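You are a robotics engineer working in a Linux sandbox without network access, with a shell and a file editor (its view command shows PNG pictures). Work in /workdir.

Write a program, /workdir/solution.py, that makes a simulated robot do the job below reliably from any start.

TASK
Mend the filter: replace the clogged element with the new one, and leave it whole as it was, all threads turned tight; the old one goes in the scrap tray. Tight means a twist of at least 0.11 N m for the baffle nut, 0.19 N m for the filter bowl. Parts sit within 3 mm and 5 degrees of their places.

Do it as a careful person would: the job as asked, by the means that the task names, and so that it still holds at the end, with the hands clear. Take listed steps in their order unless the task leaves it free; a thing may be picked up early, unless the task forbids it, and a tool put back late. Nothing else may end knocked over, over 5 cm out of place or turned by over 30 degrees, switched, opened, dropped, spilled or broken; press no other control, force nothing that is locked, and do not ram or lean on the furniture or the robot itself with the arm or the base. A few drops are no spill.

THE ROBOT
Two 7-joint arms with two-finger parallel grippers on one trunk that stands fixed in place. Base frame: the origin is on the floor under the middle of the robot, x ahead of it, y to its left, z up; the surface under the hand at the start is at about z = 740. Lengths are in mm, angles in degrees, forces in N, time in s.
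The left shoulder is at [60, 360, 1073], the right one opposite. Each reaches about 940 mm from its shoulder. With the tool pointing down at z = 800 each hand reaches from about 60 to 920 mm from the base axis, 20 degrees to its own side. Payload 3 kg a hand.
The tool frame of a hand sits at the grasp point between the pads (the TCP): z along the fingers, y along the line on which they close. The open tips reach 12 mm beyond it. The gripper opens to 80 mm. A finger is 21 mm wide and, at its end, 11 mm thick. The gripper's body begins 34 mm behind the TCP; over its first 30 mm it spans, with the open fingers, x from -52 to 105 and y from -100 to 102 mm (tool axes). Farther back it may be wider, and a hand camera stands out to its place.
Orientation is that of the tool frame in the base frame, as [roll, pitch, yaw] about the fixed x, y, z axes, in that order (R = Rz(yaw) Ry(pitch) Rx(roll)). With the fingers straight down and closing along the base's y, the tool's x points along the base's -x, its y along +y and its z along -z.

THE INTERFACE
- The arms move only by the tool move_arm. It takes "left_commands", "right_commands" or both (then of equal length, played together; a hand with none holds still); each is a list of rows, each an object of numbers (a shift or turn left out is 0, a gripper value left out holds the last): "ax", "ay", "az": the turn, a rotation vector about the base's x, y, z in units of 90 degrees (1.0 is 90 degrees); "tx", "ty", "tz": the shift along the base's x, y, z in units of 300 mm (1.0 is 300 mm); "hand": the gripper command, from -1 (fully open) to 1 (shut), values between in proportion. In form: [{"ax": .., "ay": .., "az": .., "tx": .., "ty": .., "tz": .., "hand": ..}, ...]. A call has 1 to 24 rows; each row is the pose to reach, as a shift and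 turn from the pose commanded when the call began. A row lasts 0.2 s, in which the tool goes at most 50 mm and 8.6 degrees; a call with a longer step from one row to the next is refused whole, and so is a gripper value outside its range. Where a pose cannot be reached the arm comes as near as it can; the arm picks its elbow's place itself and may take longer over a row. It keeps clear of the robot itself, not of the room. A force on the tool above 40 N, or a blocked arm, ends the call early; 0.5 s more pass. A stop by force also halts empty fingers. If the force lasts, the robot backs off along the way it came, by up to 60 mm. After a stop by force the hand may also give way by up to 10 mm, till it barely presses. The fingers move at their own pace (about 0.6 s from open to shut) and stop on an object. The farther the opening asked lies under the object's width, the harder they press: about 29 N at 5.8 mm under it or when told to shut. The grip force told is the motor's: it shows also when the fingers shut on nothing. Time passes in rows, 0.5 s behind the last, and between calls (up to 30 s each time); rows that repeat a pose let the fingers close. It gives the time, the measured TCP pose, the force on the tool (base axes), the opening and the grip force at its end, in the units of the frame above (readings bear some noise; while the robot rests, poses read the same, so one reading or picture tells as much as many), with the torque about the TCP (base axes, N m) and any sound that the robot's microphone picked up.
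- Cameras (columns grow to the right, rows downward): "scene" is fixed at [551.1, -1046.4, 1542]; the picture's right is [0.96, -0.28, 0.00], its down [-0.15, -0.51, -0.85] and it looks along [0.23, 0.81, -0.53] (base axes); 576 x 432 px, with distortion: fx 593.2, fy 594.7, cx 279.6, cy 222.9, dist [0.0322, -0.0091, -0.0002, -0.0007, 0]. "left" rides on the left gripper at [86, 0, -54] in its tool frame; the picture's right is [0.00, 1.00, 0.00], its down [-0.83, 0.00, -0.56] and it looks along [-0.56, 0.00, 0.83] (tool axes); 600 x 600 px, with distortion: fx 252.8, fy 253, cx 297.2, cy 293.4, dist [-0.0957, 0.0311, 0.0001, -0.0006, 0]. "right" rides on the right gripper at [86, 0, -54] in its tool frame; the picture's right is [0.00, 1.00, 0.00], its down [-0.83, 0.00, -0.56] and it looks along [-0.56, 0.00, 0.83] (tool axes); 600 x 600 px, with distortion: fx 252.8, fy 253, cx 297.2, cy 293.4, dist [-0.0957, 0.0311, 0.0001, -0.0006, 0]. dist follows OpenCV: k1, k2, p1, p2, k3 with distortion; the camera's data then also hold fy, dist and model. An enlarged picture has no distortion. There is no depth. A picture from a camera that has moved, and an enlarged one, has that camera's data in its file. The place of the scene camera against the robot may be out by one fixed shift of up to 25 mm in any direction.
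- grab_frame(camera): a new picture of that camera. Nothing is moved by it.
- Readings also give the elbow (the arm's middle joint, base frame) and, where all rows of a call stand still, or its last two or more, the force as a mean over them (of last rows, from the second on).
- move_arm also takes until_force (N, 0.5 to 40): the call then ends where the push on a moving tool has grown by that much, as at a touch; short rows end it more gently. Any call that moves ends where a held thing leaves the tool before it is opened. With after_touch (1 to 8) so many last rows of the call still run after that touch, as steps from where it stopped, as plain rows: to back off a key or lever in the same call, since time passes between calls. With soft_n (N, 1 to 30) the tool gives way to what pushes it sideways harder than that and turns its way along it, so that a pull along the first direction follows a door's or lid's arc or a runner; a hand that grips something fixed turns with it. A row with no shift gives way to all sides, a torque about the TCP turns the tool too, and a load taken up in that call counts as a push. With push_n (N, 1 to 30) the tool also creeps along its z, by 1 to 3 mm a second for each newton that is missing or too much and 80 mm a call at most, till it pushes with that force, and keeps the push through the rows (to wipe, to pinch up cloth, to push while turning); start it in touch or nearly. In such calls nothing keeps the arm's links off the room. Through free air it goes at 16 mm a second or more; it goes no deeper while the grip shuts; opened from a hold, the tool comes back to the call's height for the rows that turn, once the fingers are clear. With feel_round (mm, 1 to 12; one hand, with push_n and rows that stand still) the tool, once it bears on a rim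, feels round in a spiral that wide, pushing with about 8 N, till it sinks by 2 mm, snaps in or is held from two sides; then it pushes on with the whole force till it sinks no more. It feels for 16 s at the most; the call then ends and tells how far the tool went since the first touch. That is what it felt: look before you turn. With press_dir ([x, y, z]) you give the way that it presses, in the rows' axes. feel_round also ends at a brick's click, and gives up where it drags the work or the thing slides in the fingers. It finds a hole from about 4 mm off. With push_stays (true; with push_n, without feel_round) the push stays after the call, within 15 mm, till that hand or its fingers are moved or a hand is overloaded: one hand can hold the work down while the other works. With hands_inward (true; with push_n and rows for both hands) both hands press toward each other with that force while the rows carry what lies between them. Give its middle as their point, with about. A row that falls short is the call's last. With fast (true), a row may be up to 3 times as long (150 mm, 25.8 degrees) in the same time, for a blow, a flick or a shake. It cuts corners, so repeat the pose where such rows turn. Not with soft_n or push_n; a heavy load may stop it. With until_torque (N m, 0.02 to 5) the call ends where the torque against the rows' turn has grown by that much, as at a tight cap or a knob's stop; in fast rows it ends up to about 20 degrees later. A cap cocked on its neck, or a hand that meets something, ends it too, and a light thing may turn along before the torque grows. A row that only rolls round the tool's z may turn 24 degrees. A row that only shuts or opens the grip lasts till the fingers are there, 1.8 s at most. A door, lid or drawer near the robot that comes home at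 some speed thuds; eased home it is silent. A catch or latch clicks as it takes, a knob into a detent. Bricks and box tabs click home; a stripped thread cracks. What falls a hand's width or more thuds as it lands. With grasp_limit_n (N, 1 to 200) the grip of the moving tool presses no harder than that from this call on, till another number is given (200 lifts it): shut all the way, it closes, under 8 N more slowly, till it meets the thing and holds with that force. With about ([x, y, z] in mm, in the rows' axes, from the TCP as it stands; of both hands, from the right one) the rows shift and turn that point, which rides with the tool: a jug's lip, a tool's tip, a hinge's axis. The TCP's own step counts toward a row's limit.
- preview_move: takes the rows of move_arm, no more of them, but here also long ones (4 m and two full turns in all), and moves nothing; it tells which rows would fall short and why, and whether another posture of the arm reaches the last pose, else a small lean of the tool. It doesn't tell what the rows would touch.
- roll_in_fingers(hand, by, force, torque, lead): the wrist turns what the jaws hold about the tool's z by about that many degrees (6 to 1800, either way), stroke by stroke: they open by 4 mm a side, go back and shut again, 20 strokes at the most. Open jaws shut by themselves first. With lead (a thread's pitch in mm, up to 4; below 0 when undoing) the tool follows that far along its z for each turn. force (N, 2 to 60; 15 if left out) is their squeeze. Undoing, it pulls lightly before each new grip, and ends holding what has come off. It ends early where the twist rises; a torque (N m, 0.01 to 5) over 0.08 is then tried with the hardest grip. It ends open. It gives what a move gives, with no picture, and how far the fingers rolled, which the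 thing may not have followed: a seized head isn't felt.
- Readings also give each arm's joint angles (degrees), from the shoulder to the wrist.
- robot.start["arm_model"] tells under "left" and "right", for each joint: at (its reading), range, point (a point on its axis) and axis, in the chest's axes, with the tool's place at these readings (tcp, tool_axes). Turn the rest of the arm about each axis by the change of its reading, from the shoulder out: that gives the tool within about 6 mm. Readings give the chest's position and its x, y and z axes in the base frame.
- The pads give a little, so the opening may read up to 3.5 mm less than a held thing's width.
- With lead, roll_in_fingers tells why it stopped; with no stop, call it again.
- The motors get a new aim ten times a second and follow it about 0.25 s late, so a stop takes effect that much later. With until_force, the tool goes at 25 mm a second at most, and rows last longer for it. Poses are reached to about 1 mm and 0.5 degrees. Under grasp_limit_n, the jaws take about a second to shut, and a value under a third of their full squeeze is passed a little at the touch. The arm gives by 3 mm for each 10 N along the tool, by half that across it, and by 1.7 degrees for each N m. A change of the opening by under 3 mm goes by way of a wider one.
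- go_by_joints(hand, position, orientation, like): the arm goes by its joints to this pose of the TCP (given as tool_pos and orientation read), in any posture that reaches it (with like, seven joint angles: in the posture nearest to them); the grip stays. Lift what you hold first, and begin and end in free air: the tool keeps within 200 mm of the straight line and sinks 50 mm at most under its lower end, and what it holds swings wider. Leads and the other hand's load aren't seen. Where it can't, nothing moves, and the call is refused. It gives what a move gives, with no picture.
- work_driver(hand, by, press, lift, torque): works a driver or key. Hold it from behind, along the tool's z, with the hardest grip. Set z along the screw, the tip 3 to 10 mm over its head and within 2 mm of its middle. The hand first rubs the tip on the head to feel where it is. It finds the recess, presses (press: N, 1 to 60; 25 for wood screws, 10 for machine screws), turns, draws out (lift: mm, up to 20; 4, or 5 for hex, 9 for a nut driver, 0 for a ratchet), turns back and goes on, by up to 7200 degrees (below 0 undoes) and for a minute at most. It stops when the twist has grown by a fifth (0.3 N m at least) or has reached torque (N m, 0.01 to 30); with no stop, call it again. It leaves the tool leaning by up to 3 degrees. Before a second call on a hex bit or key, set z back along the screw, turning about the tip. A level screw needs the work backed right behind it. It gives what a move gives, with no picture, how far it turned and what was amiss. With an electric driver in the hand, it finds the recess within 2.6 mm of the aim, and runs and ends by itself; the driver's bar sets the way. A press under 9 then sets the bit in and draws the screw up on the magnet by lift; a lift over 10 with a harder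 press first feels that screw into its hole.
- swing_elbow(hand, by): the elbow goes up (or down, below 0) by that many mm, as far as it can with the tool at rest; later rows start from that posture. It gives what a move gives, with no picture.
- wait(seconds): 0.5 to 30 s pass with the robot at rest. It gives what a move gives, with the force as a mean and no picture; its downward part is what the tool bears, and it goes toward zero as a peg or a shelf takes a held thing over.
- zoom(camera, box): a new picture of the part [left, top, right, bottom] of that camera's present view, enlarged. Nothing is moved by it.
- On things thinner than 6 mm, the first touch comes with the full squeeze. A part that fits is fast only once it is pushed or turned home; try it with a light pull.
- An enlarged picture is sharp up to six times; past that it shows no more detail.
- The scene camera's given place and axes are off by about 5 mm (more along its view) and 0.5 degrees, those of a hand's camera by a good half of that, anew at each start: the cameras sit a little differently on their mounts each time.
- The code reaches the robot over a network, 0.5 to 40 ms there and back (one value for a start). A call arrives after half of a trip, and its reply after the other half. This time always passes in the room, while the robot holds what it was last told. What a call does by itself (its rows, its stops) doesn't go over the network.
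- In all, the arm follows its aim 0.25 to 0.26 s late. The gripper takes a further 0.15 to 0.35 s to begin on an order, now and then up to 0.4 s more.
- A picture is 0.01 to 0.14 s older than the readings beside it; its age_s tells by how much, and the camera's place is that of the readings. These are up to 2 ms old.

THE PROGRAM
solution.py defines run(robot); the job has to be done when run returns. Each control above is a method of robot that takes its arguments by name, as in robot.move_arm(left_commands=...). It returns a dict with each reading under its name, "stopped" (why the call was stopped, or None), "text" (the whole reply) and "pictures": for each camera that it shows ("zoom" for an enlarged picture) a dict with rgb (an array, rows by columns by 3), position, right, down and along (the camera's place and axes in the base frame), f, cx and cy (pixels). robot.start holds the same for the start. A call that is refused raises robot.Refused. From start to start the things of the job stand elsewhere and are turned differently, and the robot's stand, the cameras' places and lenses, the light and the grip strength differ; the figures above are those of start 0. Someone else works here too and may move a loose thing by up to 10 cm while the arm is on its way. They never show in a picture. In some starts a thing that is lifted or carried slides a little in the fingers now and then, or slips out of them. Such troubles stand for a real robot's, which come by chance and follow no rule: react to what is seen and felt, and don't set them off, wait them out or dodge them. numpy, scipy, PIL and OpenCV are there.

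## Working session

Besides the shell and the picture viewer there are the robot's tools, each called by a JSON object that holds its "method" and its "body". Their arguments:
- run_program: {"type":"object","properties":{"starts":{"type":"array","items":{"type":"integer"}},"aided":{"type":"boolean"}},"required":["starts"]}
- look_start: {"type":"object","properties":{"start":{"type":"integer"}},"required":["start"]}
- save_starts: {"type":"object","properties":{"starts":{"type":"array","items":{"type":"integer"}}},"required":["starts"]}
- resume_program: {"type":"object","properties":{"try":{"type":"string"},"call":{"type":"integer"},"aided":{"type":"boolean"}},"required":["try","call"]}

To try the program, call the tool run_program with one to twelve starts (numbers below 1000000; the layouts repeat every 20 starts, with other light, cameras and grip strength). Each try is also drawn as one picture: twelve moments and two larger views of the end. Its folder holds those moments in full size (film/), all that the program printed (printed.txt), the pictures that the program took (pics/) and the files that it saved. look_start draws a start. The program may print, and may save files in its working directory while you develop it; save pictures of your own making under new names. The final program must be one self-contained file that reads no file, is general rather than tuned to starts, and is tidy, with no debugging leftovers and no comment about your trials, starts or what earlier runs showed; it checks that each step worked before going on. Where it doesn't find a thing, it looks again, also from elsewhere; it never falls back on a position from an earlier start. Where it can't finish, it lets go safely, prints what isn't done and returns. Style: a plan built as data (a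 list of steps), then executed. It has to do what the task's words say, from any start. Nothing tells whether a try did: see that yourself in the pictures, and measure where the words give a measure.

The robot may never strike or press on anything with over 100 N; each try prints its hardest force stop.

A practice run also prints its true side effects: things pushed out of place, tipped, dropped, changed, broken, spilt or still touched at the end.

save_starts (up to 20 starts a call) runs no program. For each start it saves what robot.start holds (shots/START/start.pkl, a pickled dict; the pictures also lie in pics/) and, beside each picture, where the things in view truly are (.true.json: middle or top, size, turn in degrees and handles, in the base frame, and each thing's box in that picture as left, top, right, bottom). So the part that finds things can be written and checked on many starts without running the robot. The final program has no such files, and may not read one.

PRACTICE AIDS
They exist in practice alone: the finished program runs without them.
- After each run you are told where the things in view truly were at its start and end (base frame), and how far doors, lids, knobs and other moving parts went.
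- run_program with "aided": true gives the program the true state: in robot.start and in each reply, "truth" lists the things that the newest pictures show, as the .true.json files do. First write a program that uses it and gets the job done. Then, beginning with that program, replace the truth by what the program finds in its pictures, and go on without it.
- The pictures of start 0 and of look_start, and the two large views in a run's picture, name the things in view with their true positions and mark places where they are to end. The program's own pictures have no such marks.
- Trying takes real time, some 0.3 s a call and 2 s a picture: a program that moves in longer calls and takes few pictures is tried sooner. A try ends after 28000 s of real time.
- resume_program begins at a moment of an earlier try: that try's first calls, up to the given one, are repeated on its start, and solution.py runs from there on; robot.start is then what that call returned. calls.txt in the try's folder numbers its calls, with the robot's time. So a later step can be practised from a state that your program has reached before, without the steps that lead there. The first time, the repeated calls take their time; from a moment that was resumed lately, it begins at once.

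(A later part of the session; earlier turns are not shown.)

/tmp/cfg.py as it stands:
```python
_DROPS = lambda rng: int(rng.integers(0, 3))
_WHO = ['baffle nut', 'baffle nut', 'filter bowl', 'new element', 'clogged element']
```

```bash
cd /workdir; sed -n 1,400p dev/p4.py
```

```text
# ----------------------------------------------------------------------------- choosing grips

# Where a part is to be let go, and at which angles of its axis from upright.
Goal = namedtuple("Goal", "kind xy floor tips")
# How far from the part's foot the pads meet it, by what angle they are turned from lying flat
# on it, and how wide they open first.
Pinch = namedtuple("Pinch", "along skew opening")
Grip = namedtuple("Grip", "hand stance hold pinch")
YAWS = np.arange(0, 360, 10)
LEANS = np.arange(-48, 49, 8)


def cheapest(options, penalty):
    """Of (cost, option), the least once its penalty is added; penalties are worked out as needed."""
    least = (np.inf, None)
    for cost, option in sorted(options, key=lambda pair: pair[0]):
        if cost >= least[0]:
            break
        least = min(least, (cost + penalty(option), option), key=lambda pair: pair[0])
    return least


def are_alike(grip, other):
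    return grip.hand is other.hand and np.all(np.abs(grip.stance - other.stance) < [15, 15, 15, 25, 10])


def strain(hand, stances, slack=0):
    """How awkward each stance is for the arm."""
    off_middle = np.abs(stances[:, 3] - hand.middle_yaw(stances))
    spare = np.minimum(hand.spare_reach(stances), hand.spare_reach(raised(stances, 120)))
    cost = (stances[:, 4] / 12) ** 2 + (off_middle / 100) ** 2 + np.maximum(0, 15 - spare) / 5
    return np.where((off_middle < WRIST_PLAY) & (spare > -slack), cost, np.inf)


def crowding(hand, stance, gap, obstacles):
    """How tight the way straight down to the stance is."""
    way = raised(stance, np.array([0, 20, 50, 100]))
    near, low = hand.clearance(way, hand_skin(gap), obstacles)
    return max(0, 22 - near.min()) ** 2 / 20 if near.min() > 3 and low.min() > 2 else np.inf


def lowest(part, tip):
    """Height of the part's lowest point over its foot when it is tipped by so much."""
    sin, _, cos = direction(tip, 0)
    return min(min(low * cos, high * cos) - radius * abs(sin) for radius, low, high in part.drums)


def grips_on(part, pose, yaws, lean, pinch):
    """(stances, hold) with the pads on the part but the finger tips clear of what it lies on."""
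    stances = stance_for(PAD, pose.foot + pinch.along * pose.axis, yaws, lean)
    tips = stances[:, 2] - [10, 0, 12] @ np.abs(direction(lean, 0))
    floor = pose.foot[2] + lowest(part, angle_between(pose.axis, UP))
    stances = raised(stances, np.maximum(0, floor + 3 - tips))
    return stances, hold_of(pose, stances[0] - [0, 0, 0, pinch.skew, 0])


def rough_pinches(part):
    """The further ways to take a lying part that will do for merely shifting it."""
    if part.height < part.opening:
        ways = product([part.height / 2], range(-90, 90, 15))
    else:
        ways = product([part.middle, part.height / 2.5, part.grip], range(-30, 31, 15))
    return [Pinch(along, skew, part.opening + min(abs(skew), 30) * 3 // 5) for along, skew in ways]


def grip_options(hand, part, pose, goal):
    """(cost, grip) for each way in which the hand might take the part."""
    poses, fans, pinches = [pose], [YAWS], [Pinch(part.grip, 0, part.opening)]
    if is_lying(pose):
        fans = heading(pose.axis) + np.array([[0], [180]])
        if part in (OLD, NEW):
            poses.append(end_for_end(part, pose))
        if goal.kind == "shift":
            pinches += rough_pinches(part)
    for pose, yaws, lean, pinch in product(poses, fans, LEANS, pinches):
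        stances, hold = grips_on(part, pose, hand.unwrap(pose.foot, yaws + pinch.skew), lean, pinch)
        costs = strain(hand, stances) + min(abs(pinch.skew), 20) + abs(pinch.along - part.grip) / 5
        yield from ((cost, Grip(hand, stance, hold, pinch)) for cost, stance in zip(costs, stances))


def landing(hand, part, hold, goal, obstacles, slack=0):
    """(cost, stance) for the best way to let the part go at the goal."""
    options, most_lean = [], 20 if part.thread and goal.kind == "filter" else MOST_LEAN
    for tip in {side * tip for tip in goal.tips for side in (-1, 1)}:
        lean = wrap(tip + slant_of(hold))
        if abs(lean) < most_lean:
            height = goal.floor - lowest(part, tip) + part.grip * direction(tip, 0)[2]
            place = np.r_[goal.xy, height]
            stances = stance_for(hold.foot + part.grip * hold.axis, place, hand.unwrap(place, YAWS), lean)
            costs = strain(hand, stances, slack) + (abs(tip) - min(goal.tips)) / (30 if goal.kind == "tray" else 2)
            if goal.kind == "shift" and 45 < abs(tip) < 135:
                # A lying part is easiest to stand up with its top toward the shoulder.
                tops = heading(attitude(stances).apply(hold.axis))
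                costs += (wrap(tops - heading(hand.shoulder - place)) / 25) ** 2
            options += zip(costs, stances)
    return cheapest(options, lambda stance: crowding(hand, stance, part.width + RELEASE, obstacles))


# ----------------------------------------------------------------------------- the bench

class Scene:
    """What is known of the bench. A part that is held or lost has no entry in poses."""

    def __init__(self):
        self.corners = self.stand = self.tray = None
        self.furniture, self.taken, self.poses, self.last_seen = [], [], {}, {}

    def margin(self, xy):
        """How far in from the bench's edges."""
        return np.minimum(xy - self.corners[0], self.corners[1] - xy).min(-1)

    def on_filter(self, xy, within=8):
        return np.linalg.norm(xy[:2] - self.stand[0]) < within

    def place_stand(self, xy, yaw):
        """Note where the stand is, with the filter on it whole."""
        self.stand = (xy.copy(), yaw)
        for part in (BOWL, NUT, OLD):
            self.stack(part, part.seat)

    def stack(self, part, height):
        """Note that the part is on the filter, with its foot so high over the bench."""
        self.poses[part] = Pose(np.r_[self.stand[0], BENCH + height], UP)

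    def lose(self, part):
        if part in self.poses:
            self.last_seen[part] = middle_of(part, self.poses.pop(part))[:2]

    def in_tray(self, place):
        return Box.standing(self.tray[0], TRAY, self.tray[1]).covers(place[..., :2], 8)

    def floor_at(self, xy):
        on_plate = Box.standing(self.stand[0], PLATE, self.stand[1]).covers(xy)
        return BENCH + PLATE[2] * on_plate + TRAY_FLOOR * self.in_tray(xy)

    def fixtures(self):
        """The stand, the filter's head and what is screwed on it, and the furniture."""
        return self.furniture + (stand_solids(*self.stand) if self.stand else [])

    def obstacles(self, but=None, at=None):
        """All that a hand may hit, but for one part and, at the filter, what stands on its axis."""
        bodies = self.fixtures() + (tray_solids(*self.tray) if self.tray else [])
        bodies += [drum for part, pose in self.poses.items() if part is not but
                   for drum in solids(part, pose)]
        if at is not None and self.on_filter(at):
            return [body for body in bodies if isinstance(body, Box) or not self.on_filter(body.centre)]
        return bodies

    def bowl_range(self):
        """The space that the bowl, the one tall loose thing, may fill if someone moves it."""
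        if BOWL not in self.poses or self.on_filter(self.poses[BOWL].foot):
            return []
        return [Drum(Pose(np.r_[self.poses[BOWL].foot[:2], BENCH], UP), BOWL.radius + 100, 0, BOWL.height)]

    def free_spot(self, part, hands, near, elbow_room):
        """Bare bench near that place, well in from the edges and in easy reach of these hands."""
        points = bench_chart(15, BENCH + 15).points.reshape(-1, 3)
        room = np.min([body.distance(points) for body in self.obstacles(part) + self.taken], axis=0)
        margin = self.margin(points[:, :2])
        stances = np.c_[points, np.zeros((len(points), 2))]
        spare = np.min([hand.spare_reach(stances) for hand in hands], axis=0)
        lacks = np.maximum([elbow_room - room, 200 - margin, 105 - margin, 40 - spare], 0)
        cost = np.linalg.norm(points[:, :2] - near, axis=1) + [5, 1.2, 12, 10] @ lacks
        if min(room[cost.argmin()], margin[cost.argmin()]) < part.radius + 25:
            raise Trouble(f"there is no room to put the {part.name} down")
        return points[cost.argmin(), :2]


# ----------------------------------------------------------------------------- the job

LOOKOUTS = ((-110, 0, 0), (0, -140, 70), (0, 140, -70), (20, 0, 180), (-130, -280, 0), (-130, 280, 0))
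HAND_CLEAR, LOAD_CLEAR = 110, 48
STROKE = 270
TRIES = 7


class Job:
    def __init__(self, robot):
        self.robot, self.scene = robot, Scene()
        self.hands = [Hand(robot, "left", 1), Hand(robot, "right", -1)]
        self.worker, self.seated_at, self.found_at, self.tried = None, {}, {}, []

    # ---- moving about

    def by_nearness(self, xy):
        return sorted(self.hands, key=lambda hand: np.linalg.norm(hand.shoulder[:2] - xy))

    def parking(self, hand):
        return np.array([520.0, 400 * hand.side, BENCH + 280, 0, 0])

    def make_way(self, hand):
        for other in self.hands:
            if other is not hand and np.linalg.norm(other.point - self.parking(other)[:3]) > 20:
                self.go_over(other, self.parking(other))

    def travel(self, hand, stance):
        self.make_way(hand)
        self.go_over(hand, stance)

    def go_over(self, hand, stance):
        """Bring the hand over the stance, clear even of what may have been moved; loads go low."""
        obstacles, skin = self.scene.obstacles() + self.scene.bowl_range(), hand.skin()
        way = np.vstack([hand.stance, spaced([hand.stance, stance], 10, 6)])
        unchecked = np.ones(len(way), bool)
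        for _ in range(60):
            way = hand.drawn_in(way, -4)
            near, low = hand.clearance(way[unchecked], skin, obstacles)
            unchecked[unchecked] = (near < 12) | (low < (LOAD_CLEAR if hand.part else HAND_CLEAR))
            if not unchecked.any():
                hand.follow(spaced([hand.stance, *way], 25 if hand.part else 35, 8))
                return
            unchecked = binary_dilation(unchecked, iterations=3)
            way[unchecked, 2] += 8
            too_high = unchecked & (way[:, 2] > BENCH + 240)
            way[too_high, :2] += 8 * unit(hand.shoulder[:2] - way[too_high, :2])
        raise Trouble(f"there is no clear way for the {hand.name} hand")

    def rise_clear(self, hand):
        """Straight up, to over all that can stand on the bench or on the filter."""
        if hand.stance[2] < BENCH + 190:
            hand.move(raised(hand.stance, BENCH + 195 - hand.stance[2]), 20)

    # ---- looking

    def lookouts(self, near):
        """The hands as they stand, then brought to one place after another from which to look."""
        yield from sorted(self.hands, key=lambda hand: np.linalg.norm(hand.point[:2] - near))
        for dx, dy, yaw in LOOKOUTS:
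            xy = near + (dx, dy)
            hand = self.by_nearness(xy)[0]
            with suppress(Trouble):
                self.travel(hand, hand.drawn_in(np.array([*xy, BENCH + 250, hand.unwrap(xy, yaw), 0])))
            yield hand

    def search(self, name, near, find):
        for hand in self.lookouts(near):
            found = find(hand)
            if found is not None:
                return found
        raise Trouble(f"the {name} was not found")

    def spot_stand(self, hand):
        chart = bench_chart()
        tones, seen = chart.draw(hand.view(), hand.blinkers() + self.scene.furniture)
        for patch in chart.patches(hue(tones, "blue") & seen, 2000):
            xy = rectangle(patch)[0]
            if self.scene.margin(xy) > 30:
                found = find_screw_pattern(hand.view(np.r_[xy, BENCH], 110), xy)
                if found is not None:
                    return found
        return None

    def look_for_tray(self):
        near = (self.scene.tray or self.scene.stand)[0]
        self.scene.tray = self.search("scrap tray", near, lambda hand: find_tray(
            hand.view(), hand.blinkers() + self.scene.furniture))

    def examine(self, hand, part, xy, spread):
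        """(score, pose) of the part near xy; the score is 0 if what is there cannot be the part."""
        view = hand.view(np.r_[xy, BENCH + part.middle], part.height + spread + 8)
        fits = fit_resting(view, part, xy, spread, self.scene.floor_at, self.scene.obstacles(part))
        return best(fit for fit in fits if shows_colour(view, part, fit[1]))

    def spot_part(self, hand, part):
        scene = self.scene
        hidden = hand.blinkers() + scene.furniture + stand_solids(*scene.stand)[1:]
        hidden += [drum for other, pose in scene.poses.items() for drum in solids(other, pose)]
        spots = [xy for xy in likely_spots(hand.view(), part.colour, hidden) if scene.margin(xy) > 10]
        fits = [self.examine(hand, part, xy, 18) for xy in spots[:3]]
        if hand.filter_axis is not None and part in scene.last_seen:
            score, height = self.height_on_filter(hand, part, part.mouth + 4 - part.seat)
            if abs(height - part.perch) < 3:
                height = part.perch
            fits.append((score - 0.1, Pose(np.r_[scene.stand[0], BENCH + height], UP)))
        return fits

    def locate(self, part):
        """The part's pose. A faint sighting, or one that led nowhere before, is the last resort."""
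        if part in self.scene.poses:
            return self.scene.poses[part]
        fits, earlier = [], self.found_at.setdefault(part, [])
        for hand in self.lookouts(self.scene.last_seen.get(part, self.scene.stand[0])):
            for score, pose in self.spot_part(hand, part):
                if score > LIKELY:
                    again = any(np.linalg.norm(middle_of(part, pose) - old) < 10 for old in earlier)
                    fits.append((min(score, SURE - 0.1 * (1 - score)) if again else score, pose))
            if best(fits)[0] > SURE:
                break
        if not fits:
            raise Trouble(f"the {part.name} was not found")
        pose = self.scene.poses[part] = best(fits)[1]
        earlier.append(middle_of(part, pose))
        return pose

    def look_again(self, hand, part, spread):
        """Take a loose part's pose afresh, and search for it if it is gone. True if it has not moved."""
        before = self.scene.poses[part]
        self.scene.lose(part)
        score, pose = self.examine(hand, part, self.scene.last_seen[part], spread)
        if score < LIKELY:
            self.rise_clear(hand)
            self.locate(part)
            return False
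        self.scene.poses[part] = pose
        alike = pose.axis @ before.axis
        shift = np.linalg.norm(middle_of(part, pose) - middle_of(part, before))
        return (alike if part.thread else abs(alike)) > 0.95 and shift < 0.6 * spread

    def height_on_filter(self, hand, part, most):
        """(score, height over the bench) of the part's foot, from its seat to so far over it."""
        low, high = BENCH + part.seat - 2, BENCH + part.seat + most
        middle = np.r_[hand.filter_axis, (low + high) / 2 + 0.7 * part.height]
        view = hand.view(middle, 35 + 0.4 * part.height + most / 2)
        score, pose = fit_on_axis(view, part, hand.filter_axis, low, high)
        return score * shows_colour(view, part, pose), pose.foot[2] - BENCH

    def measure_stand(self, hand):
        """Find the filter's axis, and how this hand's camera sits, from three views of the screws."""
        (xy, yaw), sightings = self.scene.stand, []
        for twist in (-100, 0, 100):
            stance = hand.drawn_in(np.array([*xy, BENCH + 195, hand.middle_yaw(xy) + twist, 0]))
            self.travel(hand, stance)
            view = hand.view(np.r_[xy, BENCH + 20], 95)
            pattern = find_screw_pattern(view, xy)
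            sightings += [(view.picture, *screw) for screw in find_screws(view, pattern[0] if pattern else xy, yaw)]
        if len(sightings) < 6:
            raise Trouble("too few of the stand's screws could be seen")
        mount, xy, yaw, error = solve_mount(sightings, xy, yaw)
        if error > 1.0:
            raise Trouble("the views of the stand do not agree")
        hand.mount, hand.filter_axis = mount, xy
        if hand is self.worker:
            self.scene.place_stand(xy, yaw)

    # ---- carrying

    def choose_grip(self, part, pose, goals):
        """The best grip for the first of the goals that any grip can serve, and that goal."""
        around_part, tightness = self.scene.obstacles(part, pose.foot), {}

        def held(grip):
            return (grip.hand, *np.round(np.ravel(grip.hold), 1))

        def penalty(grip):
            repeats = sum(are_alike(grip, old) for old in self.tried)
            if repeats > 2 or any(are_alike(grip, old) for old in beyond_reach):
                return np.inf
            here = (grip.hand, grip.pinch, *grip.stance.round())
            if here not in tightness:
                tightness[here] = crowding(grip.hand, grip.stance, grip.pinch.opening, around_part)
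            if tightness[here] < np.inf and held(grip) not in arrival:
                arrival[held(grip)] = landing(grip.hand, part, grip.hold, goal, around_goal)
            return tightness[here] + arrival.get(held(grip), [np.inf])[0] + 15 * repeats

        for goal in goals:
            around_goal = self.scene.obstacles(part, goal.xy)
            arrival, beyond_reach = {}, []
            options = [(cost + 8 * (hand is not self.worker), grip) for hand in self.hands
                       for cost, grip in grip_options(hand, part, pose, goal)]
            while len(beyond_reach) < 6 and (grip := cheapest(options, penalty)[1]):
                self.make_way(grip.hand)
                ends = grip.stance, arrival[held(grip)][1]
                if grip.hand.can_reach([raised(end, mm) for end in ends for mm in (90, 0, 90)]):
                    return grip, goal
                beyond_reach.append(grip)
        return None, None

    def aim(self, part, grip):
        """The chosen grip, brought to where the part is now known to be."""
        pose, (yaw, lean) = self.scene.poses[part], grip.stance[3:]
        if self.scene.on_filter(pose.foot):
            pose = Pose(np.r_[grip.hand.filter_axis, pose.foot[2]], UP)
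        if pose.axis @ carried(grip.hold, grip.stance - [0, 0, 0, grip.pinch.skew, 0]).axis < 0:
            pose = end_for_end(part, pose)
        if is_lying(pose):
            yaw += wrap(2 * (heading(pose.axis) + grip.pinch.skew - yaw)) / 2
        stances, hold = grips_on(part, pose, [yaw], lean, grip.pinch)
        return grip._replace(stance=stances[0], hold=hold)

    def take(self, part, grip):
        """Close the hand on the part; False if on the way it is seen to have been moved."""
        hand, loose = grip.hand, not self.scene.on_filter(self.scene.poses[part].foot)
        over = 15 + max(part.height - part.grip, part.radius)
        self.tried.append(grip)
        if hand.filter_axis is None:
            self.measure_stand(hand)
        self.travel(hand, grip.stance)
        hand.open(grip.pinch.opening)
        if loose and not self.look_again(hand, part, 12):
            return False
        hand.move(raised(self.aim(part, grip).stance, over + 15), 15)
        if loose and not self.look_again(hand, part, 6):
            return False
        grip = self.aim(part, grip)
        hand.settle(raised(grip.stance, over))
        self.scene.lose(part)
        if hand.move(grip.stance, 5, until_force=6):
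            raise Trouble(f"the fingers met something on their way to the {part.name}")
        hand.shut_on(part)
```

```bash
cd /workdir; sed -n 400,790p dev/p4.py
```

```text
        hand.shut_on(part)
        if not grip.pinch.skew and hand.reading("finger_gap") > 2 * part.radius + 1.5:
            raise Trouble(f"the {part.name} sits askew in the fingers")
        hand.part, hand.hold = part, grip.hold
        self.tried.pop()
        return True

    def land(self, hand, goal):
        obstacles = self.scene.obstacles(hand.part, goal.xy)
        stance = landing(hand, hand.part, hand.hold, goal, obstacles, slack=5)[1]
        if stance is None:
            raise Trouble(f"the {hand.part.name} cannot be put down as it is held")
        return stance

    def check_goal(self, hand, goal):
        """The goal, or another in its stead if the tray has been moved or the spot is taken."""
        if goal.kind == "tray":
            self.look_for_tray()
            return self.tray_goal()
        if not is_bare(hand.view(), goal.xy, hand.blinkers()):
            self.scene.taken.append(Box.standing(goal.xy, (30, 30, 40), 0))
            return self.bench_goal(hand.part, [hand], goal.xy, goal.kind, goal.tips)
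        return goal

    def put_down(self, hand, goal):
        """Set the held part on the bench or in the tray, by touch, and see how it has come to rest."""
        part, stance = hand.part, self.land(hand, goal)
        for _ in range(3):
            self.travel(hand, raised(stance, 110 if goal.kind == "tray" else 0))
            checked = self.check_goal(hand, goal)
            if np.linalg.norm(checked.xy - goal.xy) < 8:
                break
            goal, stance = checked, self.land(hand, checked)
        else:
            self.travel(hand, stance)
        hand.move(raised(stance, 50 if goal.kind == "tray" else 25), 15)
        if not hand.move(raised(stance, 10), 5, until_force=4):
            hand.move(raised(stance, -12), 2, until_force=4)
        self.scene.poses[part] = carried(hand.hold, stance)
        hand.let_go()
        self.travel(hand, hand.drawn_in(raised(hand.stance * [1, 1, 1, 1, 0], 80)))
        self.look_again(hand, part, 12)

    def is_down(self, hand, goal):
        """Whether the held part is at the goal's height; the camera tells if it has only slid."""
        if hand.load_pose().foot[2] < goal.floor + 2:
            return True
        part = hand.part
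        score, height = self.height_on_filter(hand, part, part.mouth + 4 - part.seat)
        return score > LIKELY and BENCH + height < goal.floor + 2.5

    def put_on_filter(self, hand, goal):
        """Lower the held part over the stem until it rests, feeling for the way if it catches."""
        part = hand.part
        resting = stance_for(hand.hold.foot, np.r_[hand.filter_axis, goal.floor], *self.land(hand, goal)[3:])
        above = raised(resting, BENCH + part.mouth + 12 - goal.floor)
        self.travel(hand, above)
        hand.settle(above)
        hand.move(raised(resting, -5), 2.5, until_force=5)
        for feels_left in (2, 1, 0):
            if self.is_down(hand, goal):
                break
            if not feels_left:
                hand.move(above, 5)
                raise Trouble(f"the {part.name} does not go onto the filter")
            hand.follow(np.array([hand.stance] * 3), push_n=8, feel_round=4, press_dir=[0, 0, -1])
        self.scene.stack(part, goal.floor - BENCH)
        hand.let_go()
        hand.move(raised(hand.stance, 25 + part.height - part.grip), 12)
        height = self.inspect(part)
        if abs(BENCH + height - goal.floor) > 3:
            self.scene.stack(part, height)

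    def bench_goal(self, part, hands, near, kind="bench", tips=()):
        """A free spot; a part that is left lying needs more room, to be stood up later."""
        tips = tips or range(0, part.steady + 1, 8)
        xy = self.scene.free_spot(part, hands, near, 135 if 45 < tips[0] < 135 else 90)
        return Goal(kind, xy, BENCH, tips)

    def tray_goal(self):
        return Goal("tray", self.scene.tray[0], BENCH + TRAY_FLOOR, (0, 90))

    def filter_goal(self, part):
        return Goal("filter", self.scene.stand[0], BENCH + part.perch, (0,))

    def stopovers(self, part, pose, goal, nearby):
        """Goals on the bench at which the part gets stood up, changes hands or at least lies free."""
        tip, here = angle_between(pose.axis, UP), middle_of(part, pose)[:2]
        half_way = (104, 116) if part is NUT and tip > 150 else ()
        at_goal = np.array([*goal.xy, BENCH + 100, 0, 0])
        spots = [([hand], here) for hand in self.by_nearness(here) if hand.spare_reach(at_goal) > 10]
        spots = spots * nearby + [(hands, goal.xy) for hands in (self.hands, self.hands[:1], self.hands[1:])]
        for (kind, tips), spot in product((("stopover", half_way), ("shift", (tip,))), spots):
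            yield self.bench_goal(part, *spot, kind, tips)

    def empty_hands(self):
        for hand in self.hands:
            if hand.part:
                tips = [*range(0, hand.part.steady + 1, 8), *(tip for tip, _ in hand.part.rests)]
                self.put_down(hand, self.bench_goal(hand.part, [hand], hand.point[:2], tips=tips))

    def has_arrived(self, part, pose, goal):
        scene, middle = self.scene, middle_of(part, pose)
        if goal.kind == "tray":
            return scene.in_tray(middle)
        if goal.kind == "filter":
            return scene.on_filter(middle) and pose.foot[2] < goal.floor + 3
        return pose.axis[2] > 0.9 and not scene.on_filter(middle, 70) and not scene.in_tray(middle)

    def carry(self, part, goals):
        """Have one go at taking the part to the first goal that it can reach; False if none."""
        grip, goal = self.choose_grip(part, self.scene.poses[part], goals)
        if grip and self.take(part, grip):
            (self.put_on_filter if goal.kind == "filter" else self.put_down)(grip.hand, goal)
        return bool(grip)

    def make_room(self, part):
        """Move a loose part that lies close by this one; False if there is none to move."""
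        scene = self.scene
        here = middle_of(part, scene.poses[part])[:2]
        for other, pose in list(scene.poses.items()):
            there = middle_of(other, pose)[:2]
            loose = other is not part and not scene.on_filter(there) and not scene.in_tray(there)
            if loose and np.linalg.norm(there - here) < 50 + other.height:
                scene.taken.append(Box.standing(here, (70, 70, 40), 0))
                tips = [angle_between(pose.axis, UP)]
                if self.carry(other, (self.bench_goal(other, [hand], there, "shift", tips)
                                      for hand in self.by_nearness(there))):
                    return True
        return False

    def bring(self, part, make_goal):
        """Take the part to its goal, by way of the bench if it must be stood up or change hands."""
        for round_ in range(8):
            self.empty_hands()
            pose = self.locate(part)
            goal = make_goal(pose)
            if self.has_arrived(part, pose, goal):
                return
            if part.thread and self.scene.on_filter(pose.foot):
                self.unscrew(part)
                continue
            stopovers = self.stopovers(part, pose, goal, nearby=round_ < 3)
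            if not self.carry(part, chain([goal], stopovers)) and not self.make_room(part):
                if not self.scene.on_filter(pose.foot):
                    self.scene.lose(part)
                raise Trouble(f"the {part.name} lies where no hand can take it")
        raise Trouble(f"the {part.name} could not be brought to its place")

    # ---- screwing

    def rise(self, part):
        """How far the part is reckoned to stand over its seat."""
        return self.scene.poses[part].foot[2] - BENCH - part.seat

    def on_axis(self, part, rise, yaw):
        """The worker's stance on a part that stands so far over its seat."""
        hand = self.worker
        height = BENCH + part.seat + rise + part.grip + PAD[2]
        return np.array([*hand.filter_axis, height, hand.middle_yaw(hand.filter_axis) + yaw, 0])

    def inspect(self, part):
        """From just over the part on the filter: the height of its foot over the bench."""
        hand = self.worker
        hand.open(part.opening)
        for yaw in (0, -70, 70):
            stance = raised(self.on_axis(part, 0, yaw), 25 + part.height - part.grip)
            if np.linalg.norm(hand.point[:2] - stance[:2]) > 10 or abs(hand.stance[4]) > 2:
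                self.travel(hand, stance)
            hand.move(raised(hand.stance, stance[2] - hand.stance[2]), 12)
            hand.settle(stance)
            score, height = self.height_on_filter(hand, part, 14)
            if score > LIKELY:
                return height
        self.scene.lose(part)
        raise Trouble(f"the {part.name} is not seen on the filter")

    def regrip(self, part, yaw):
        hand, stance = self.worker, self.on_axis(part, self.rise(part), yaw)
        hand.open(part.width + RELEASE)
        hand.roll(np.r_[hand.stance[:3], stance[3:]])
        if np.linalg.norm(hand.point - stance[:3]) > 1 and hand.move(stance, 5, until_force=8):
            raise Trouble(f"the fingers met something on their way to the {part.name}")
        hand.shut_on(part)
        self.centre_on_grip()

    def centre_on_grip(self):
        """The fingers draw the hand to the true axis along their closing line: note where that is."""
        hand = self.worker
        point, rotation = hand.measured()
        closing = rotation.apply([0, 1, 0])[:2]
        hand.filter_axis = hand.filter_axis + 0.7 * closing * ((point[:2] - hand.filter_axis) @ closing)

    def screw(self, part, degrees, **options):
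        """Turn the gripped part, following its thread; above 0 undoes. True if stopped early."""
        hand, start, lead = self.worker, self.worker.stance, part.thread.pitch / 360
        end = np.array([*hand.filter_axis, start[2] + lead * degrees, start[3] + degrees, 0])
        stopped = hand.roll(end, **options)
        rise = self.rise(part) + lead * (hand.stance[3] - start[3])
        self.scene.stack(part, part.seat + np.clip(rise, 0, part.thread.length))
        return stopped

    def run_down(self, part):
        """Screw the part down in long strokes, to just short of its seat."""
        for _ in range(12):
            to_go = self.rise(part) / part.thread.pitch * 360 - 40
            if to_go < 5:
                return
            self.regrip(part, STROKE / 2)
            if self.screw(part, -min(STROKE, to_go), until_torque=part.thread.aim):
                return

    def nip_up(self, part):
        """Turn the part on by a few degrees at a time. True once it bears the twist aimed at."""
        hand, aim = self.worker, part.thread.aim
        for _ in range(2):
            self.regrip(part, STROKE / 2)
            last_yaw, twists = hand.stance[3] - STROKE, [0, 0, 0]
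            while hand.stance[3] > last_yaw and len(twists) < STROKE // 3:
                self.screw(part, -3 if twists[-1] > 0.1 else -8)
                twists.append(hand.reading("wrist_torque")[2])
                if np.mean(twists[-3:]) > aim or twists[-1] > aim + 0.12:
                    return True
        return False

    def comes_up(self):
        """Whether the gripped part yields to a light pull."""
        hand, start = self.worker, self.worker.stance
        height = hand.measured()[0][2]
        hand.move(raised(start, 6.5), 1, until_force=6)
        if hand.measured()[0][2] > height + 3:
            return True
        hand.move(start, 2)
        return False

    def lift_off(self, part):
        """Draw the freed part straight up, clear of the thread."""
        hand = self.worker
        self.scene.lose(part)
        hand.part, hand.hold = part, Pose(PAD + part.grip * UP, -UP)
        if hand.move(raised(hand.stance, 10), 4, until_force=12):
            raise Trouble(f"the {part.name} is caught on the filter")

    # ---- the steps

    def survey(self):
        chart, views = bench_chart(), []
        for hand in self.hands:
            hand.move(np.array([660.0, 200 * hand.side, BENCH + 280, 0, 0]))
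        for hand in self.hands:
            view = hand.view()
            tones, seen = chart.draw(view, hand.blinkers())
            hand.grey = hand.grey + np.median(tones[seen], axis=0)
            views.append((View(view.picture, hand.mount, hand.grey), hand.blinkers()))

        def drawings(hidden):
            return [chart.draw(view, own + hidden) for view, own in views]

        scene = self.scene
        scene.furniture = find_board(chart, drawings([]))
        beside_board = drawings(scene.furniture)
        scene.furniture += find_binders(chart, beside_board)
        scene.corners = find_bench(chart, beside_board)
        scene.place_stand(*self.search("filter", np.array([760.0, 0]), self.spot_stand))
        self.worker = min(self.hands[::-1], key=lambda hand: round(
            np.linalg.norm(hand.shoulder[:2] - scene.stand[0]) / 30))
        self.look_for_tray()
        self.locate(NEW)

    def measure_filter(self):
        self.measure_stand(self.worker)

    def unscrew(self, part):
        """Undo the part and lift it; one that rests on its thread is first turned in a little."""
        thread = part.thread
        if not self.scene.on_filter(self.locate(part).foot):
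            return
        self.seated_at.setdefault(part, self.inspect(part))
        jammed = self.rise(part) > thread.length - 0.5
        for _ in range(int((thread.length / thread.pitch + 3) * 360 / STROKE)):
            if jammed:
                self.scene.stack(part, part.perch)
                self.regrip(part, 0)
                self.screw(part, -STROKE / 2, until_torque=thread.aim)
            self.regrip(part, -STROKE / 2)
            guard = {"until_torque": 0.5} if self.rise(part) > thread.pitch else {}
            jammed = self.screw(part, STROKE, **guard)
            self.centre_on_grip()
            if self.rise(part) > thread.length - 0.1 and self.comes_up():
                self.lift_off(part)
                return
        raise Trouble(f"the {part.name} does not come off")

    def set_aside(self, part):
        self.bring(part, lambda pose: self.bench_goal(part, [self.worker], pose.foot[:2]))

    def scrap(self, part):
        self.look_for_tray()
        self.bring(part, lambda pose: self.tray_goal())

    def fit(self, part):
        self.bring(part, lambda pose: self.filter_goal(part))

    def tighten(self, part):
        self.fit(part)
        if not self.scene.on_filter(self.worker.point, 3):
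            self.inspect(part)
        self.run_down(part)
        tight = self.nip_up(part)
        counted, seen = self.rise(part), self.inspect(part) - self.seated_at[part]
        if seen > (1.5 if counted > part.thread.pitch or not tight else 3.5):
            self.scene.stack(part, part.seat + min(seen, part.thread.length))
            self.unscrew(part)
            raise Trouble(f"the {part.name} did not run down to its seat and was taken off again")
        if not tight:
            raise Trouble(f"the {part.name} is not yet tight")
        self.scene.stack(part, part.seat)

    def withdraw(self):
        for hand in self.hands:
            self.rise_clear(hand)
            self.go_over(hand, self.parking(hand))

    # ---- trouble

    def back_off(self):
        """Open and lift each hand that carries nothing, or a thing that the stem keeps safe."""
        for hand in self.hands:
            if hand.part:
                foot = hand.load_pose().foot
                if not self.scene.on_filter(foot) or foot[2] > BENCH + hand.part.mouth - 2:
                    continue
                self.scene.last_seen[hand.part] = foot[:2]
            if hand.reading("finger_gap") < 60:
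                hand.open(max(hand.reading("finger_gap") + RELEASE, 40))
            self.rise_clear(hand)

    def attempt(self, title, action, *parts):
        try:
            action(self, *parts)
            return True
        except (Trouble, Slip, self.robot.Refused) as trouble:
            print(f"{title}: {trouble}")
            if isinstance(trouble, Slip):
                self.scene.last_seen[trouble.part] = trouble.xy
            with suppress(Trouble, self.robot.Refused):
                self.back_off()
            return False

    def carry_out(self, step):
        return any(self.attempt(step.title, step.action, *step.parts) for _ in range(TRIES))

    def give_up(self):
        self.attempt("put down what is held", Job.empty_hands)
        self.attempt("draw the hands clear", Job.withdraw)


Step = namedtuple("Step", "title action parts", defaults=[()])

PLAN = [
    Step("look over the bench", Job.survey),
    Step("measure where the filter stands", Job.measure_filter),
    Step("unscrew the filter bowl", Job.unscrew, [BOWL]),
    Step("set the filter bowl aside", Job.set_aside, [BOWL]),
    Step("unscrew the baffle nut", Job.unscrew, [NUT]),
    Step("set the baffle nut aside", Job.set_aside, [NUT]),
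    Step("put the clogged element in the scrap tray", Job.scrap, [OLD]),
    Step("put the new element on the stem", Job.fit, [NEW]),
    Step("put the baffle nut on", Job.fit, [NUT]),
    Step("screw the baffle nut tight", Job.tighten, [NUT]),
    Step("put the filter bowl on", Job.fit, [BOWL]),
    Step("screw the filter bowl tight", Job.tighten, [BOWL]),
    Step("draw the hands clear", Job.withdraw),
]


def run(robot):
    job = Job(robot)
    for number, step in enumerate(PLAN):
        if not job.carry_out(step):
            job.give_up()
            print("Not done: " + "; ".join(left.title for left in PLAN[number:]) + ".")
            return
    print("The filter is mended.")
```

```bash
cd /workdir; ls; ls runs 2>/dev/null | tail -15; cat dev/s.sh; dev/s.sh 024_start243 | cut -c1-220 | tail -70
```

```text
dev
dev_old_1
dev_old_2
dev_old_3
pics
runs
shots
solution.py
start0
023_start232
023_start233
023_start241
024_start242
024_start243
024_start244
024_start245
024_start246
024_start247
024_start248
024_start249
024_start250
024_start251
024_start252
024_start253
#!/bin/sh
# s.sh RUN [from-time] [to-time]: the log without the moves
grep -v "^ *[0-9.]*   \. " runs/$1/log.txt | awk -v a=${2:-0} -v b=${3:-99999} '$1>=a && $1<=b' | sed 's/ cpu [0-9.]*$//; s/array//g; s/  */ /g' | cut -c1-${4:-170}
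 562.4 examine baffle nut pic 303 0.61 at [ 663.1 -374.9 748. ] tip 180 err [-0.9 0.1 0. ] truetilt 180
 562.4 can_reach True [ 662.8 -373. 758.5 100. 32. ] [ 660. -383.4 761.3 40. -32. ]
 562.4 choose_grip right [ 662.8 -373. 758.5 100. 32. ] slant -148 (13, 0, 46) -> stopover [ 670. -375.]
 574.5 examine baffle nut pic 307 0.68 at [ 663.1 -374. 748. ] tip 180 err [-0.9 1. 0. ] truetilt 180
 577.8 examine baffle nut pic 309 0.65 at [ 663.5 -374.3 748. ] tip 180 err [-0.5 0.7 0. ] truetilt 180
 589.6 check_goal stopover [ 670. -375.]
 598.5 examine baffle nut pic 320 0.61 at [ 662.5 -380.9 754.4] tip 102 err [ 0.5 1.1 -0.6] truetilt 100
 598.5 can_reach True [ 662.1 -381.2 757.8 42.7 -8. ] [675.3 -0.9 757.9 170. -8. ]
 598.5 choose_grip right [ 662.1 -381.2 757.8 42.7 -8. ] slant -110 (8.0, 0, 46) -> shift [670. 0.]
 606.0 examine baffle nut pic 324 0.61 at [ 662.6 -381.1 754.4] tip 102 err [ 0.6 0.9 -0.6] truetilt 100
 610.2 examine baffle nut pic 326 0.61 at [ 664.1 -380.4 754.4] tip 102 err [ 2.1 1.6 -0.6] truetilt 100
 625.9 check_goal shift [670. 0.]
 633.5 examine baffle nut pic 338 0.64 at [673.2 -13.1 754.4] tip 102 err [-0.8 0.9 -0.6] truetilt 100
 633.5 can_reach True [666.3 -11.3 758.6 165. 40. ] [666.3 -17.1 763.4 30. -30.5]
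 633.5 choose_grip right [666.3 -11.3 758.6 165. 40. ] slant -63 (13, 0, 46) -> bench [670. -15.]
 643.8 examine baffle nut pic 342 0.66 at [673.7 -13.5 754.4] tip 102 err [-0.3 0.5 -0.6] truetilt 100
 647.6 examine baffle nut pic 344 0.68 at [673.1 -13.8 754.4] tip 102 err [-0.9 0.2 -0.6] truetilt 100
 662.5 check_goal bench [670. -15.]
 670.6 examine baffle nut pic 358 0.71 at [669.4 -14.1 748. ] tip 0 err [-0.6 0.9 0. ] truetilt 0
 670.6 STEP put the clogged element in the scrap tray
 687.0 can_reach True [ 763.6 -151.1 839.7 60. -24. ] [802.9 69.4 767.7 20. -24. ]
 687.0 choose_grip right [ 763.6 -151.1 839.7 60. -24. ] slant -24 (20.5, 0, 43) -> tray [804.2 69.8]
 701.4 check_goal tray [805.4 70.6]
 711.3 examine clogged element pic 380 0.69 at [804. 69.5 760. ] tip 0 err [-0. 0.5 0. ] truetilt 0
 711.3 STEP put the new element on the stem
 711.3 can_reach True [ 774.2 -525.6 764. 50. 0. ] [ 764.3 -149.9 840. 60. 0. ]
 711.3 choose_grip right [ 774.2 -525.6 764. 50. 0. ] slant -0 (20.5, 0, 43) -> filter [ 764.3 -149.9]
 719.8 examine new element pic 384 0.71 at [ 774.4 -525.9 756. ] tip 0 err [-0.6 0.1 0. ] truetilt 0
 722.5 examine new element pic 386 0.16 at [ 759.8 -542.2 751.5] tip 90 err [12.8 30.8 -4.5] truetilt 0
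 725.5 examine new element pic 389 0.19 at [ 550.2 -518.5 751.5] tip 90 err [-196.8 54.5 -4.5] truetilt 0
 725.5 examine new element pic 390 0.28 at [ 550.2 -458.2 751.5] tip 90 err [-196.8 114.8 -4.5] truetilt 0
 725.5 examine new element pic 391 0.27 at [ 556.5 -434. 751.5] tip 90 err [-190.5 139. -4.5] truetilt 0
 725.5 height_on_filter new element pic 392 0.00 rise 6.00 (([ 747., -573., 756.]), 0)
 725.5 examine new element pic 394 0.31 at [859.5 49.8 756. ] tip 0 err [112.5 622.8 0. ] truetilt 0
 731.2 examine new element pic 397 0.73 at [ 745.5 -573.5 756. ] tip 0 err [-1.5 -0.5 0. ] truetilt 0
 731.2 examine new element pic 398 0.31 at [ 710.8 -152.2 751.5] tip 90 err [-36.2 420.8 -4.5] truetilt 0
 731.2 height_on_filter new element pic 399 0.00 rise -3.20 (([ 747., -573., 756.]), 0)
 731.2 can_reach True [ 745.5 -573.5 764. 30. 0. ] [ 764.3 -149.9 840. 60. 0. ]
 731.2 choose_grip right [ 745.5 -573.5 764. 30. 0. ] slant -0 (20.5, 0, 43) -> filter [ 764.3 -149.9]
 736.6 examine new element pic 403 0.72 at [ 746.3 -572.8 756. ] tip 0 err [-0.7 0.2 0. ] truetilt 0
 739.2 examine new element pic 405 0.70 at [ 746.8 -572.6 756. ] tip 0 err [-0.2 0.4 0. ] truetilt 0
 759.6 is_down True foot -0.5 true (([ 765., -150., 832.]), 0)
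 765.6 height_on_filter new element pic 421 0.72 rise 0.40 (([ 765., -150., 832.]), 0)
 765.6 STEP put the baffle nut on
 765.6 can_reach True [669.4 -14.1 756.5 0. 0. ] [ 764.3 -149.9 870.5 60. 0. ]
 765.6 choose_grip right [669.4 -14.1 756.5 0. 0. ] slant -0 (13, 0, 46) -> filter [ 764.3 -149.9]
 770.8 examine baffle nut pic 425 0.71 at [669.9 -14.2 748. ] tip 0 err [-0.1 0.8 0. ] truetilt 0
 774.9 examine baffle nut pic 427 0.62 at [669.3 -14.6 748. ] tip 0 err [-0.7 0.4 0. ] truetilt 0
 788.0 height_on_filter baffle nut pic 434 0.75 rise 9.60 (([ 766., -149., 865.]), 0)
 788.0 is_down False foot 2.4 true (([ 766., -149., 865.]), 0)
 792.6 is_down True foot -0.5 true (([ 765., -150., 862.]), 0)
 797.4 height_on_filter baffle nut pic 441 0.76 rise 7.00 (([ 765., -150., 862.]), 0)
 797.4 STEP screw the baffle nut tight
 879.7 nip_up True rise 0.00 yaw 70
 887.0 height_on_filter baffle nut pic 494 0.79 rise 0.40 (([ 765., -150., 856.]), 0)
 887.0 tighten done
 887.0 STEP put the filter bowl on
 887.0 can_reach True [ 774.6 -404.8 809. 40. 0. ] [ 764.3 -149.9 875.5 60. 0. ]
 887.0 choose_grip right [ 774.6 -404.8 809. 40. 0. ] slant -0 (65.5, 0, 62) -> filter [ 764.3 -149.9]
 891.0 examine filter bowl pic 498 0.68 at [ 775. -404.9 790. ] tip 0 err [-0. 0.1 0. ] truetilt 0
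 893.8 examine filter bowl pic 500 0.68 at [ 774.4 -405.1 790. ] tip 0 err [-0.6 -0.1 0. ] truetilt 0
 913.2 is_down True foot -0.4 true (([ 765., -150., 857.]), 0)
 921.0 height_on_filter filter bowl pic 517 0.71 rise 4.20 (([ 765., -150., 857.]), 0)
 921.0 STEP screw the filter bowl tight
 970.4 nip_up True rise 0.00 yaw 96
 975.9 height_on_filter filter bowl pic 549 0.72 rise 1.00 (([ 765., -150., 852.]), 0)
 975.9 tighten done
 975.9 STEP draw the hands clear
 979.8 SAY The filter is mended.
 979.8 END
```

```bash
cd /workdir; cat dev/log.py; cat dev/x3.py; cat dev/cfg.py; cat dev/lint.py; cat dev/edit.py
```

```text
# ---- development logging (not part of the final program)
import pickle, traceback, time as _time
np.set_printoptions(suppress=True, precision=1, linewidth=200)
_LOG = open('log.txt', 'w')
_S = dict(t=0, truth={}, n=0, pic=None, job=None)
def L(*a): print('%6.1f' % _S['t'], *a, file=_LOG, flush=True)
class Spy:
    def __init__(s, r): s._r = r; s.start = r.start; s.Refused = r.Refused
    def __getattr__(s, name):
        def f(**k):
            _S['n'] += 1
            if _S['n'] > 850 or _S['t'] > 1200: raise RuntimeError('dev cap')
            try: r = getattr(s._r, name)(**k)
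            except s.Refused as e: L('REFUSED', name, e); raise
            _S['t'] = r.get('time_s', _S['t'])
            for t in r.get('truth') or []: _S['truth'][t['name']] = t
            if name == 'preview_move' and 'short' in r['text']: L('PREVIEW', r['text'][:200])
            if name == 'zoom': _S['pic'] = _S['n']
            if name == 'move_arm':
                h = 'left' if 'left_commands' in k else 'right'; rows = k[h + '_commands']
                ex = ' | '.join(l for l in r['text'].split('\n') if not l.startswith(('left', 'right', 'chest', 'time_s')))
                L('  .', _S['n'], h[0], len(rows), 'H%.2f' % rows[0]['hand'] if 'hand' in rows[0] else '', {a: b for a, b in k.items() if 'comm' not in a} or '', r[h + '_tool_pos'], r[h + '_orientation'], 'F', r[h + '_wrist_force'], 'T', r[h + '_wrist_torque'][2], 'gap', r[h + '_finger_gap'], ex[:260] if ex.count('|') or r['stopped'] or 'sound' in ex else '')
            return r
        return f
def _true(part):
    t = _S['truth'].get(part.name)
    return t and (np.array(t['centre']), t['tilt'])
def _err(part, pose):
    t = _true(part); c = pose.foot + pose.axis * part.height / 2
    return 'at %s tip %.0f' % (c, angle_between(pose.axis, UP)) + (' err %s truetilt %s' % (c - t[0], t[1]) if t else '')
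def _wrap(cls, name, after):
    f = getattr(cls, name)
    def g(*a, **k):
        t0 = _time.process_time(); r = f(*a, **k); L(name, after(r, *a, **k), 'cpu %.1f' % (_time.process_time() - t0)); return r
    setattr(cls, name, g)
_wrap(Job, 'examine', lambda r, j, h, p, xy, s: '%s pic %s %.2f %s' % (p.name, _S['pic'], r[0], _err(p, r[1]) if r[1] else xy))
_wrap(Job, 'height_on_filter', lambda r, j, h, p, *a: '%s pic %s %.2f rise %.2f %s' % (p.name, _S['pic'], r[0], r[1] - p.seat, _true(p)))
_wrap(Job, 'is_down', lambda r, j, h, g: '%s foot %.1f true %s' % (r, h.load_pose().foot[2] - g.floor, _true(h.part)))
_wrap(Job, 'tighten', lambda r, j, p: 'done')
_wrap(Job, 'nip_up', lambda r, j, p: '%s rise %.2f yaw %.0f' % (r, j.rise(p), j.worker.stance[3] - j.worker.middle_yaw(j.worker.filter_axis)))
_wrap(Job, 'measure_stand', lambda r, j, h: '%s %s %s' % (h.name, h.mount, h.filter_axis))
_wrap(Job, 'choose_grip', lambda r, *a: r[0] and '%s %s slant %.0f %s -> %s %s' % (r[0].hand.name, r[0].stance, slant_of(r[0].hold), tuple(r[0].pinch), r[1].kind, r[1].xy))
_wrap(Job, 'make_room', lambda r, *a: r)
_wrap(Job, 'check_goal', lambda r, *a: '%s %s' % (r.kind, r.xy))
_wrap(Job, 'unscrew', lambda r, j, p: j.worker.filter_axis)
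_wrap(Hand, 'can_reach', lambda r, h, s: '%s %s %s' % (r, s[1], s[4]))
_wrap(Job, 'survey', lambda r, j: '%s %s %s' % (j.scene.stand, j.scene.tray, [(b.centre, b.half, heading(b.axes[:, 0])) for b in j.scene.furniture]))
PLAN = [s._replace(action=getattr(Job, s.action.__name__)) for s in PLAN]
_view = Hand.view; _META = {}
def _v(h, *a):
    v = _view(h, *a); p, R = h.measured()
    _META[_S['n']] = dict(hand=h.name, mount=h.mount, grey=h.grey, point=p, rot=R.as_rotvec(), gap=h.reading('finger_gap'), truth=dict(_S['truth']), part=h.part and h.part.name, hold=h.hold and tuple(h.hold), axis=h.filter_axis)
    return v
Hand.view = _v
_co = Job.carry_out
def _carry(j, step):
    L('STEP', step.title); _S['job'] = j
    return _co(j, step)
Job.carry_out = _carry
_print = print
def print(*a, **k):
    if 'file' not in k: L('SAY', *a)
    _print(*a, **k)
_run = run
def run(robot):
    try: _run(Spy(robot))
    except Exception: L(traceback.format_exc()); _print(traceback.format_exc()[-700:])
    L('END'); pickle.dump(_META, open('meta.pkl', 'wb'))
# forced drops while carrying (development test of the recovery)
_rng = np.random.default_rng(0); _D = dict(left=None)
_follow = Hand.follow
def _f(h, path, **o):
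    global _rng
    if _D['left'] is None:
        seed = int(abs(h.robot.start['left_tool_pos'][0]) * 10 + abs(h.robot.start['right_tool_pos'][1]) * 1000)
        _rng = np.random.default_rng(seed); _D['left'] = _DROPS(_rng); _D['who'] = list(_rng.choice(_WHO, _D['left'])); L('DROPS', _D['who'])
    if h.part and not o and len(path) >= 3 and h.part.name in _D['who'] and np.linalg.norm(path[-1, :2] - h.stance[:2]) > 40 and _rng.random() < 0.6:
        _D['who'].remove(h.part.name)
        k = int(_rng.integers(0, len(path) - 1)); leg = path[:min(k + 3, 24)]; rows = h.rows(leg)
        for r in rows[k:]: r['hand'] = 1 - (h.part.width + 14) / 40
        h.send(rows); h.adopt_measured(leg[-1, 3]); h.send([{'hand': 1}]); L('FORCED DROP', h.part.name, h.point)
        h.check_load()
        return _follow(h, spaced([h.stance, path[-1]], 30, 8))
    return _follow(h, path, **o)
Hand.follow = _f
_DROPS = lambda rng: int(rng.integers(1, 3))
_WHO = ['baffle nut', 'baffle nut', 'filter bowl', 'new element', 'clogged element']
import ast,builtins
src=open('/workdir/solution.py').read(); t=ast.parse(src)
W=list(ast.walk(t))
names={n.id for n in W if isinstance(n,ast.Name) and isinstance(n.ctx,ast.Load)}
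defs={n.id for n in W if isinstance(n,ast.Name) and isinstance(n.ctx,ast.Store)}|{n.name for n in W if isinstance(n,(ast.FunctionDef,ast.ClassDef,ast.ExceptHandler))}|{a.arg for a in W if isinstance(a,ast.arg)}|{(a.asname or a.name) for n in W if isinstance(n,(ast.Import,ast.ImportFrom)) for a in n.names}
attrs={n.attr for n in W if isinstance(n,ast.Attribute)}
print('undefined',names-defs-set(dir(builtins))); print('unused',[d for d in defs-names if d and d not in attrs])
stored={n.attr for n in W if isinstance(n,ast.Attribute) and isinstance(n.ctx,ast.Store)}
print('odd attrs',{n.attr for n in W if isinstance(n,ast.Attribute) and isinstance(n.value,ast.Name) and n.value.id in('self','hand','scene','part','grip','goal','view')}-defs-stored)
def sub(path, old, new, n=1):
    s = open(path).read()
    assert s.count(old) >= 1, (path, old[:60])
    open(path, 'w').write(s.replace(old, new, n))
def between(path, a, b, new):
    s = open(path).read(); i = s.index(a); j = s.index(b, i)
    open(path, 'w').write(s[:i] + new + s[j:])
```

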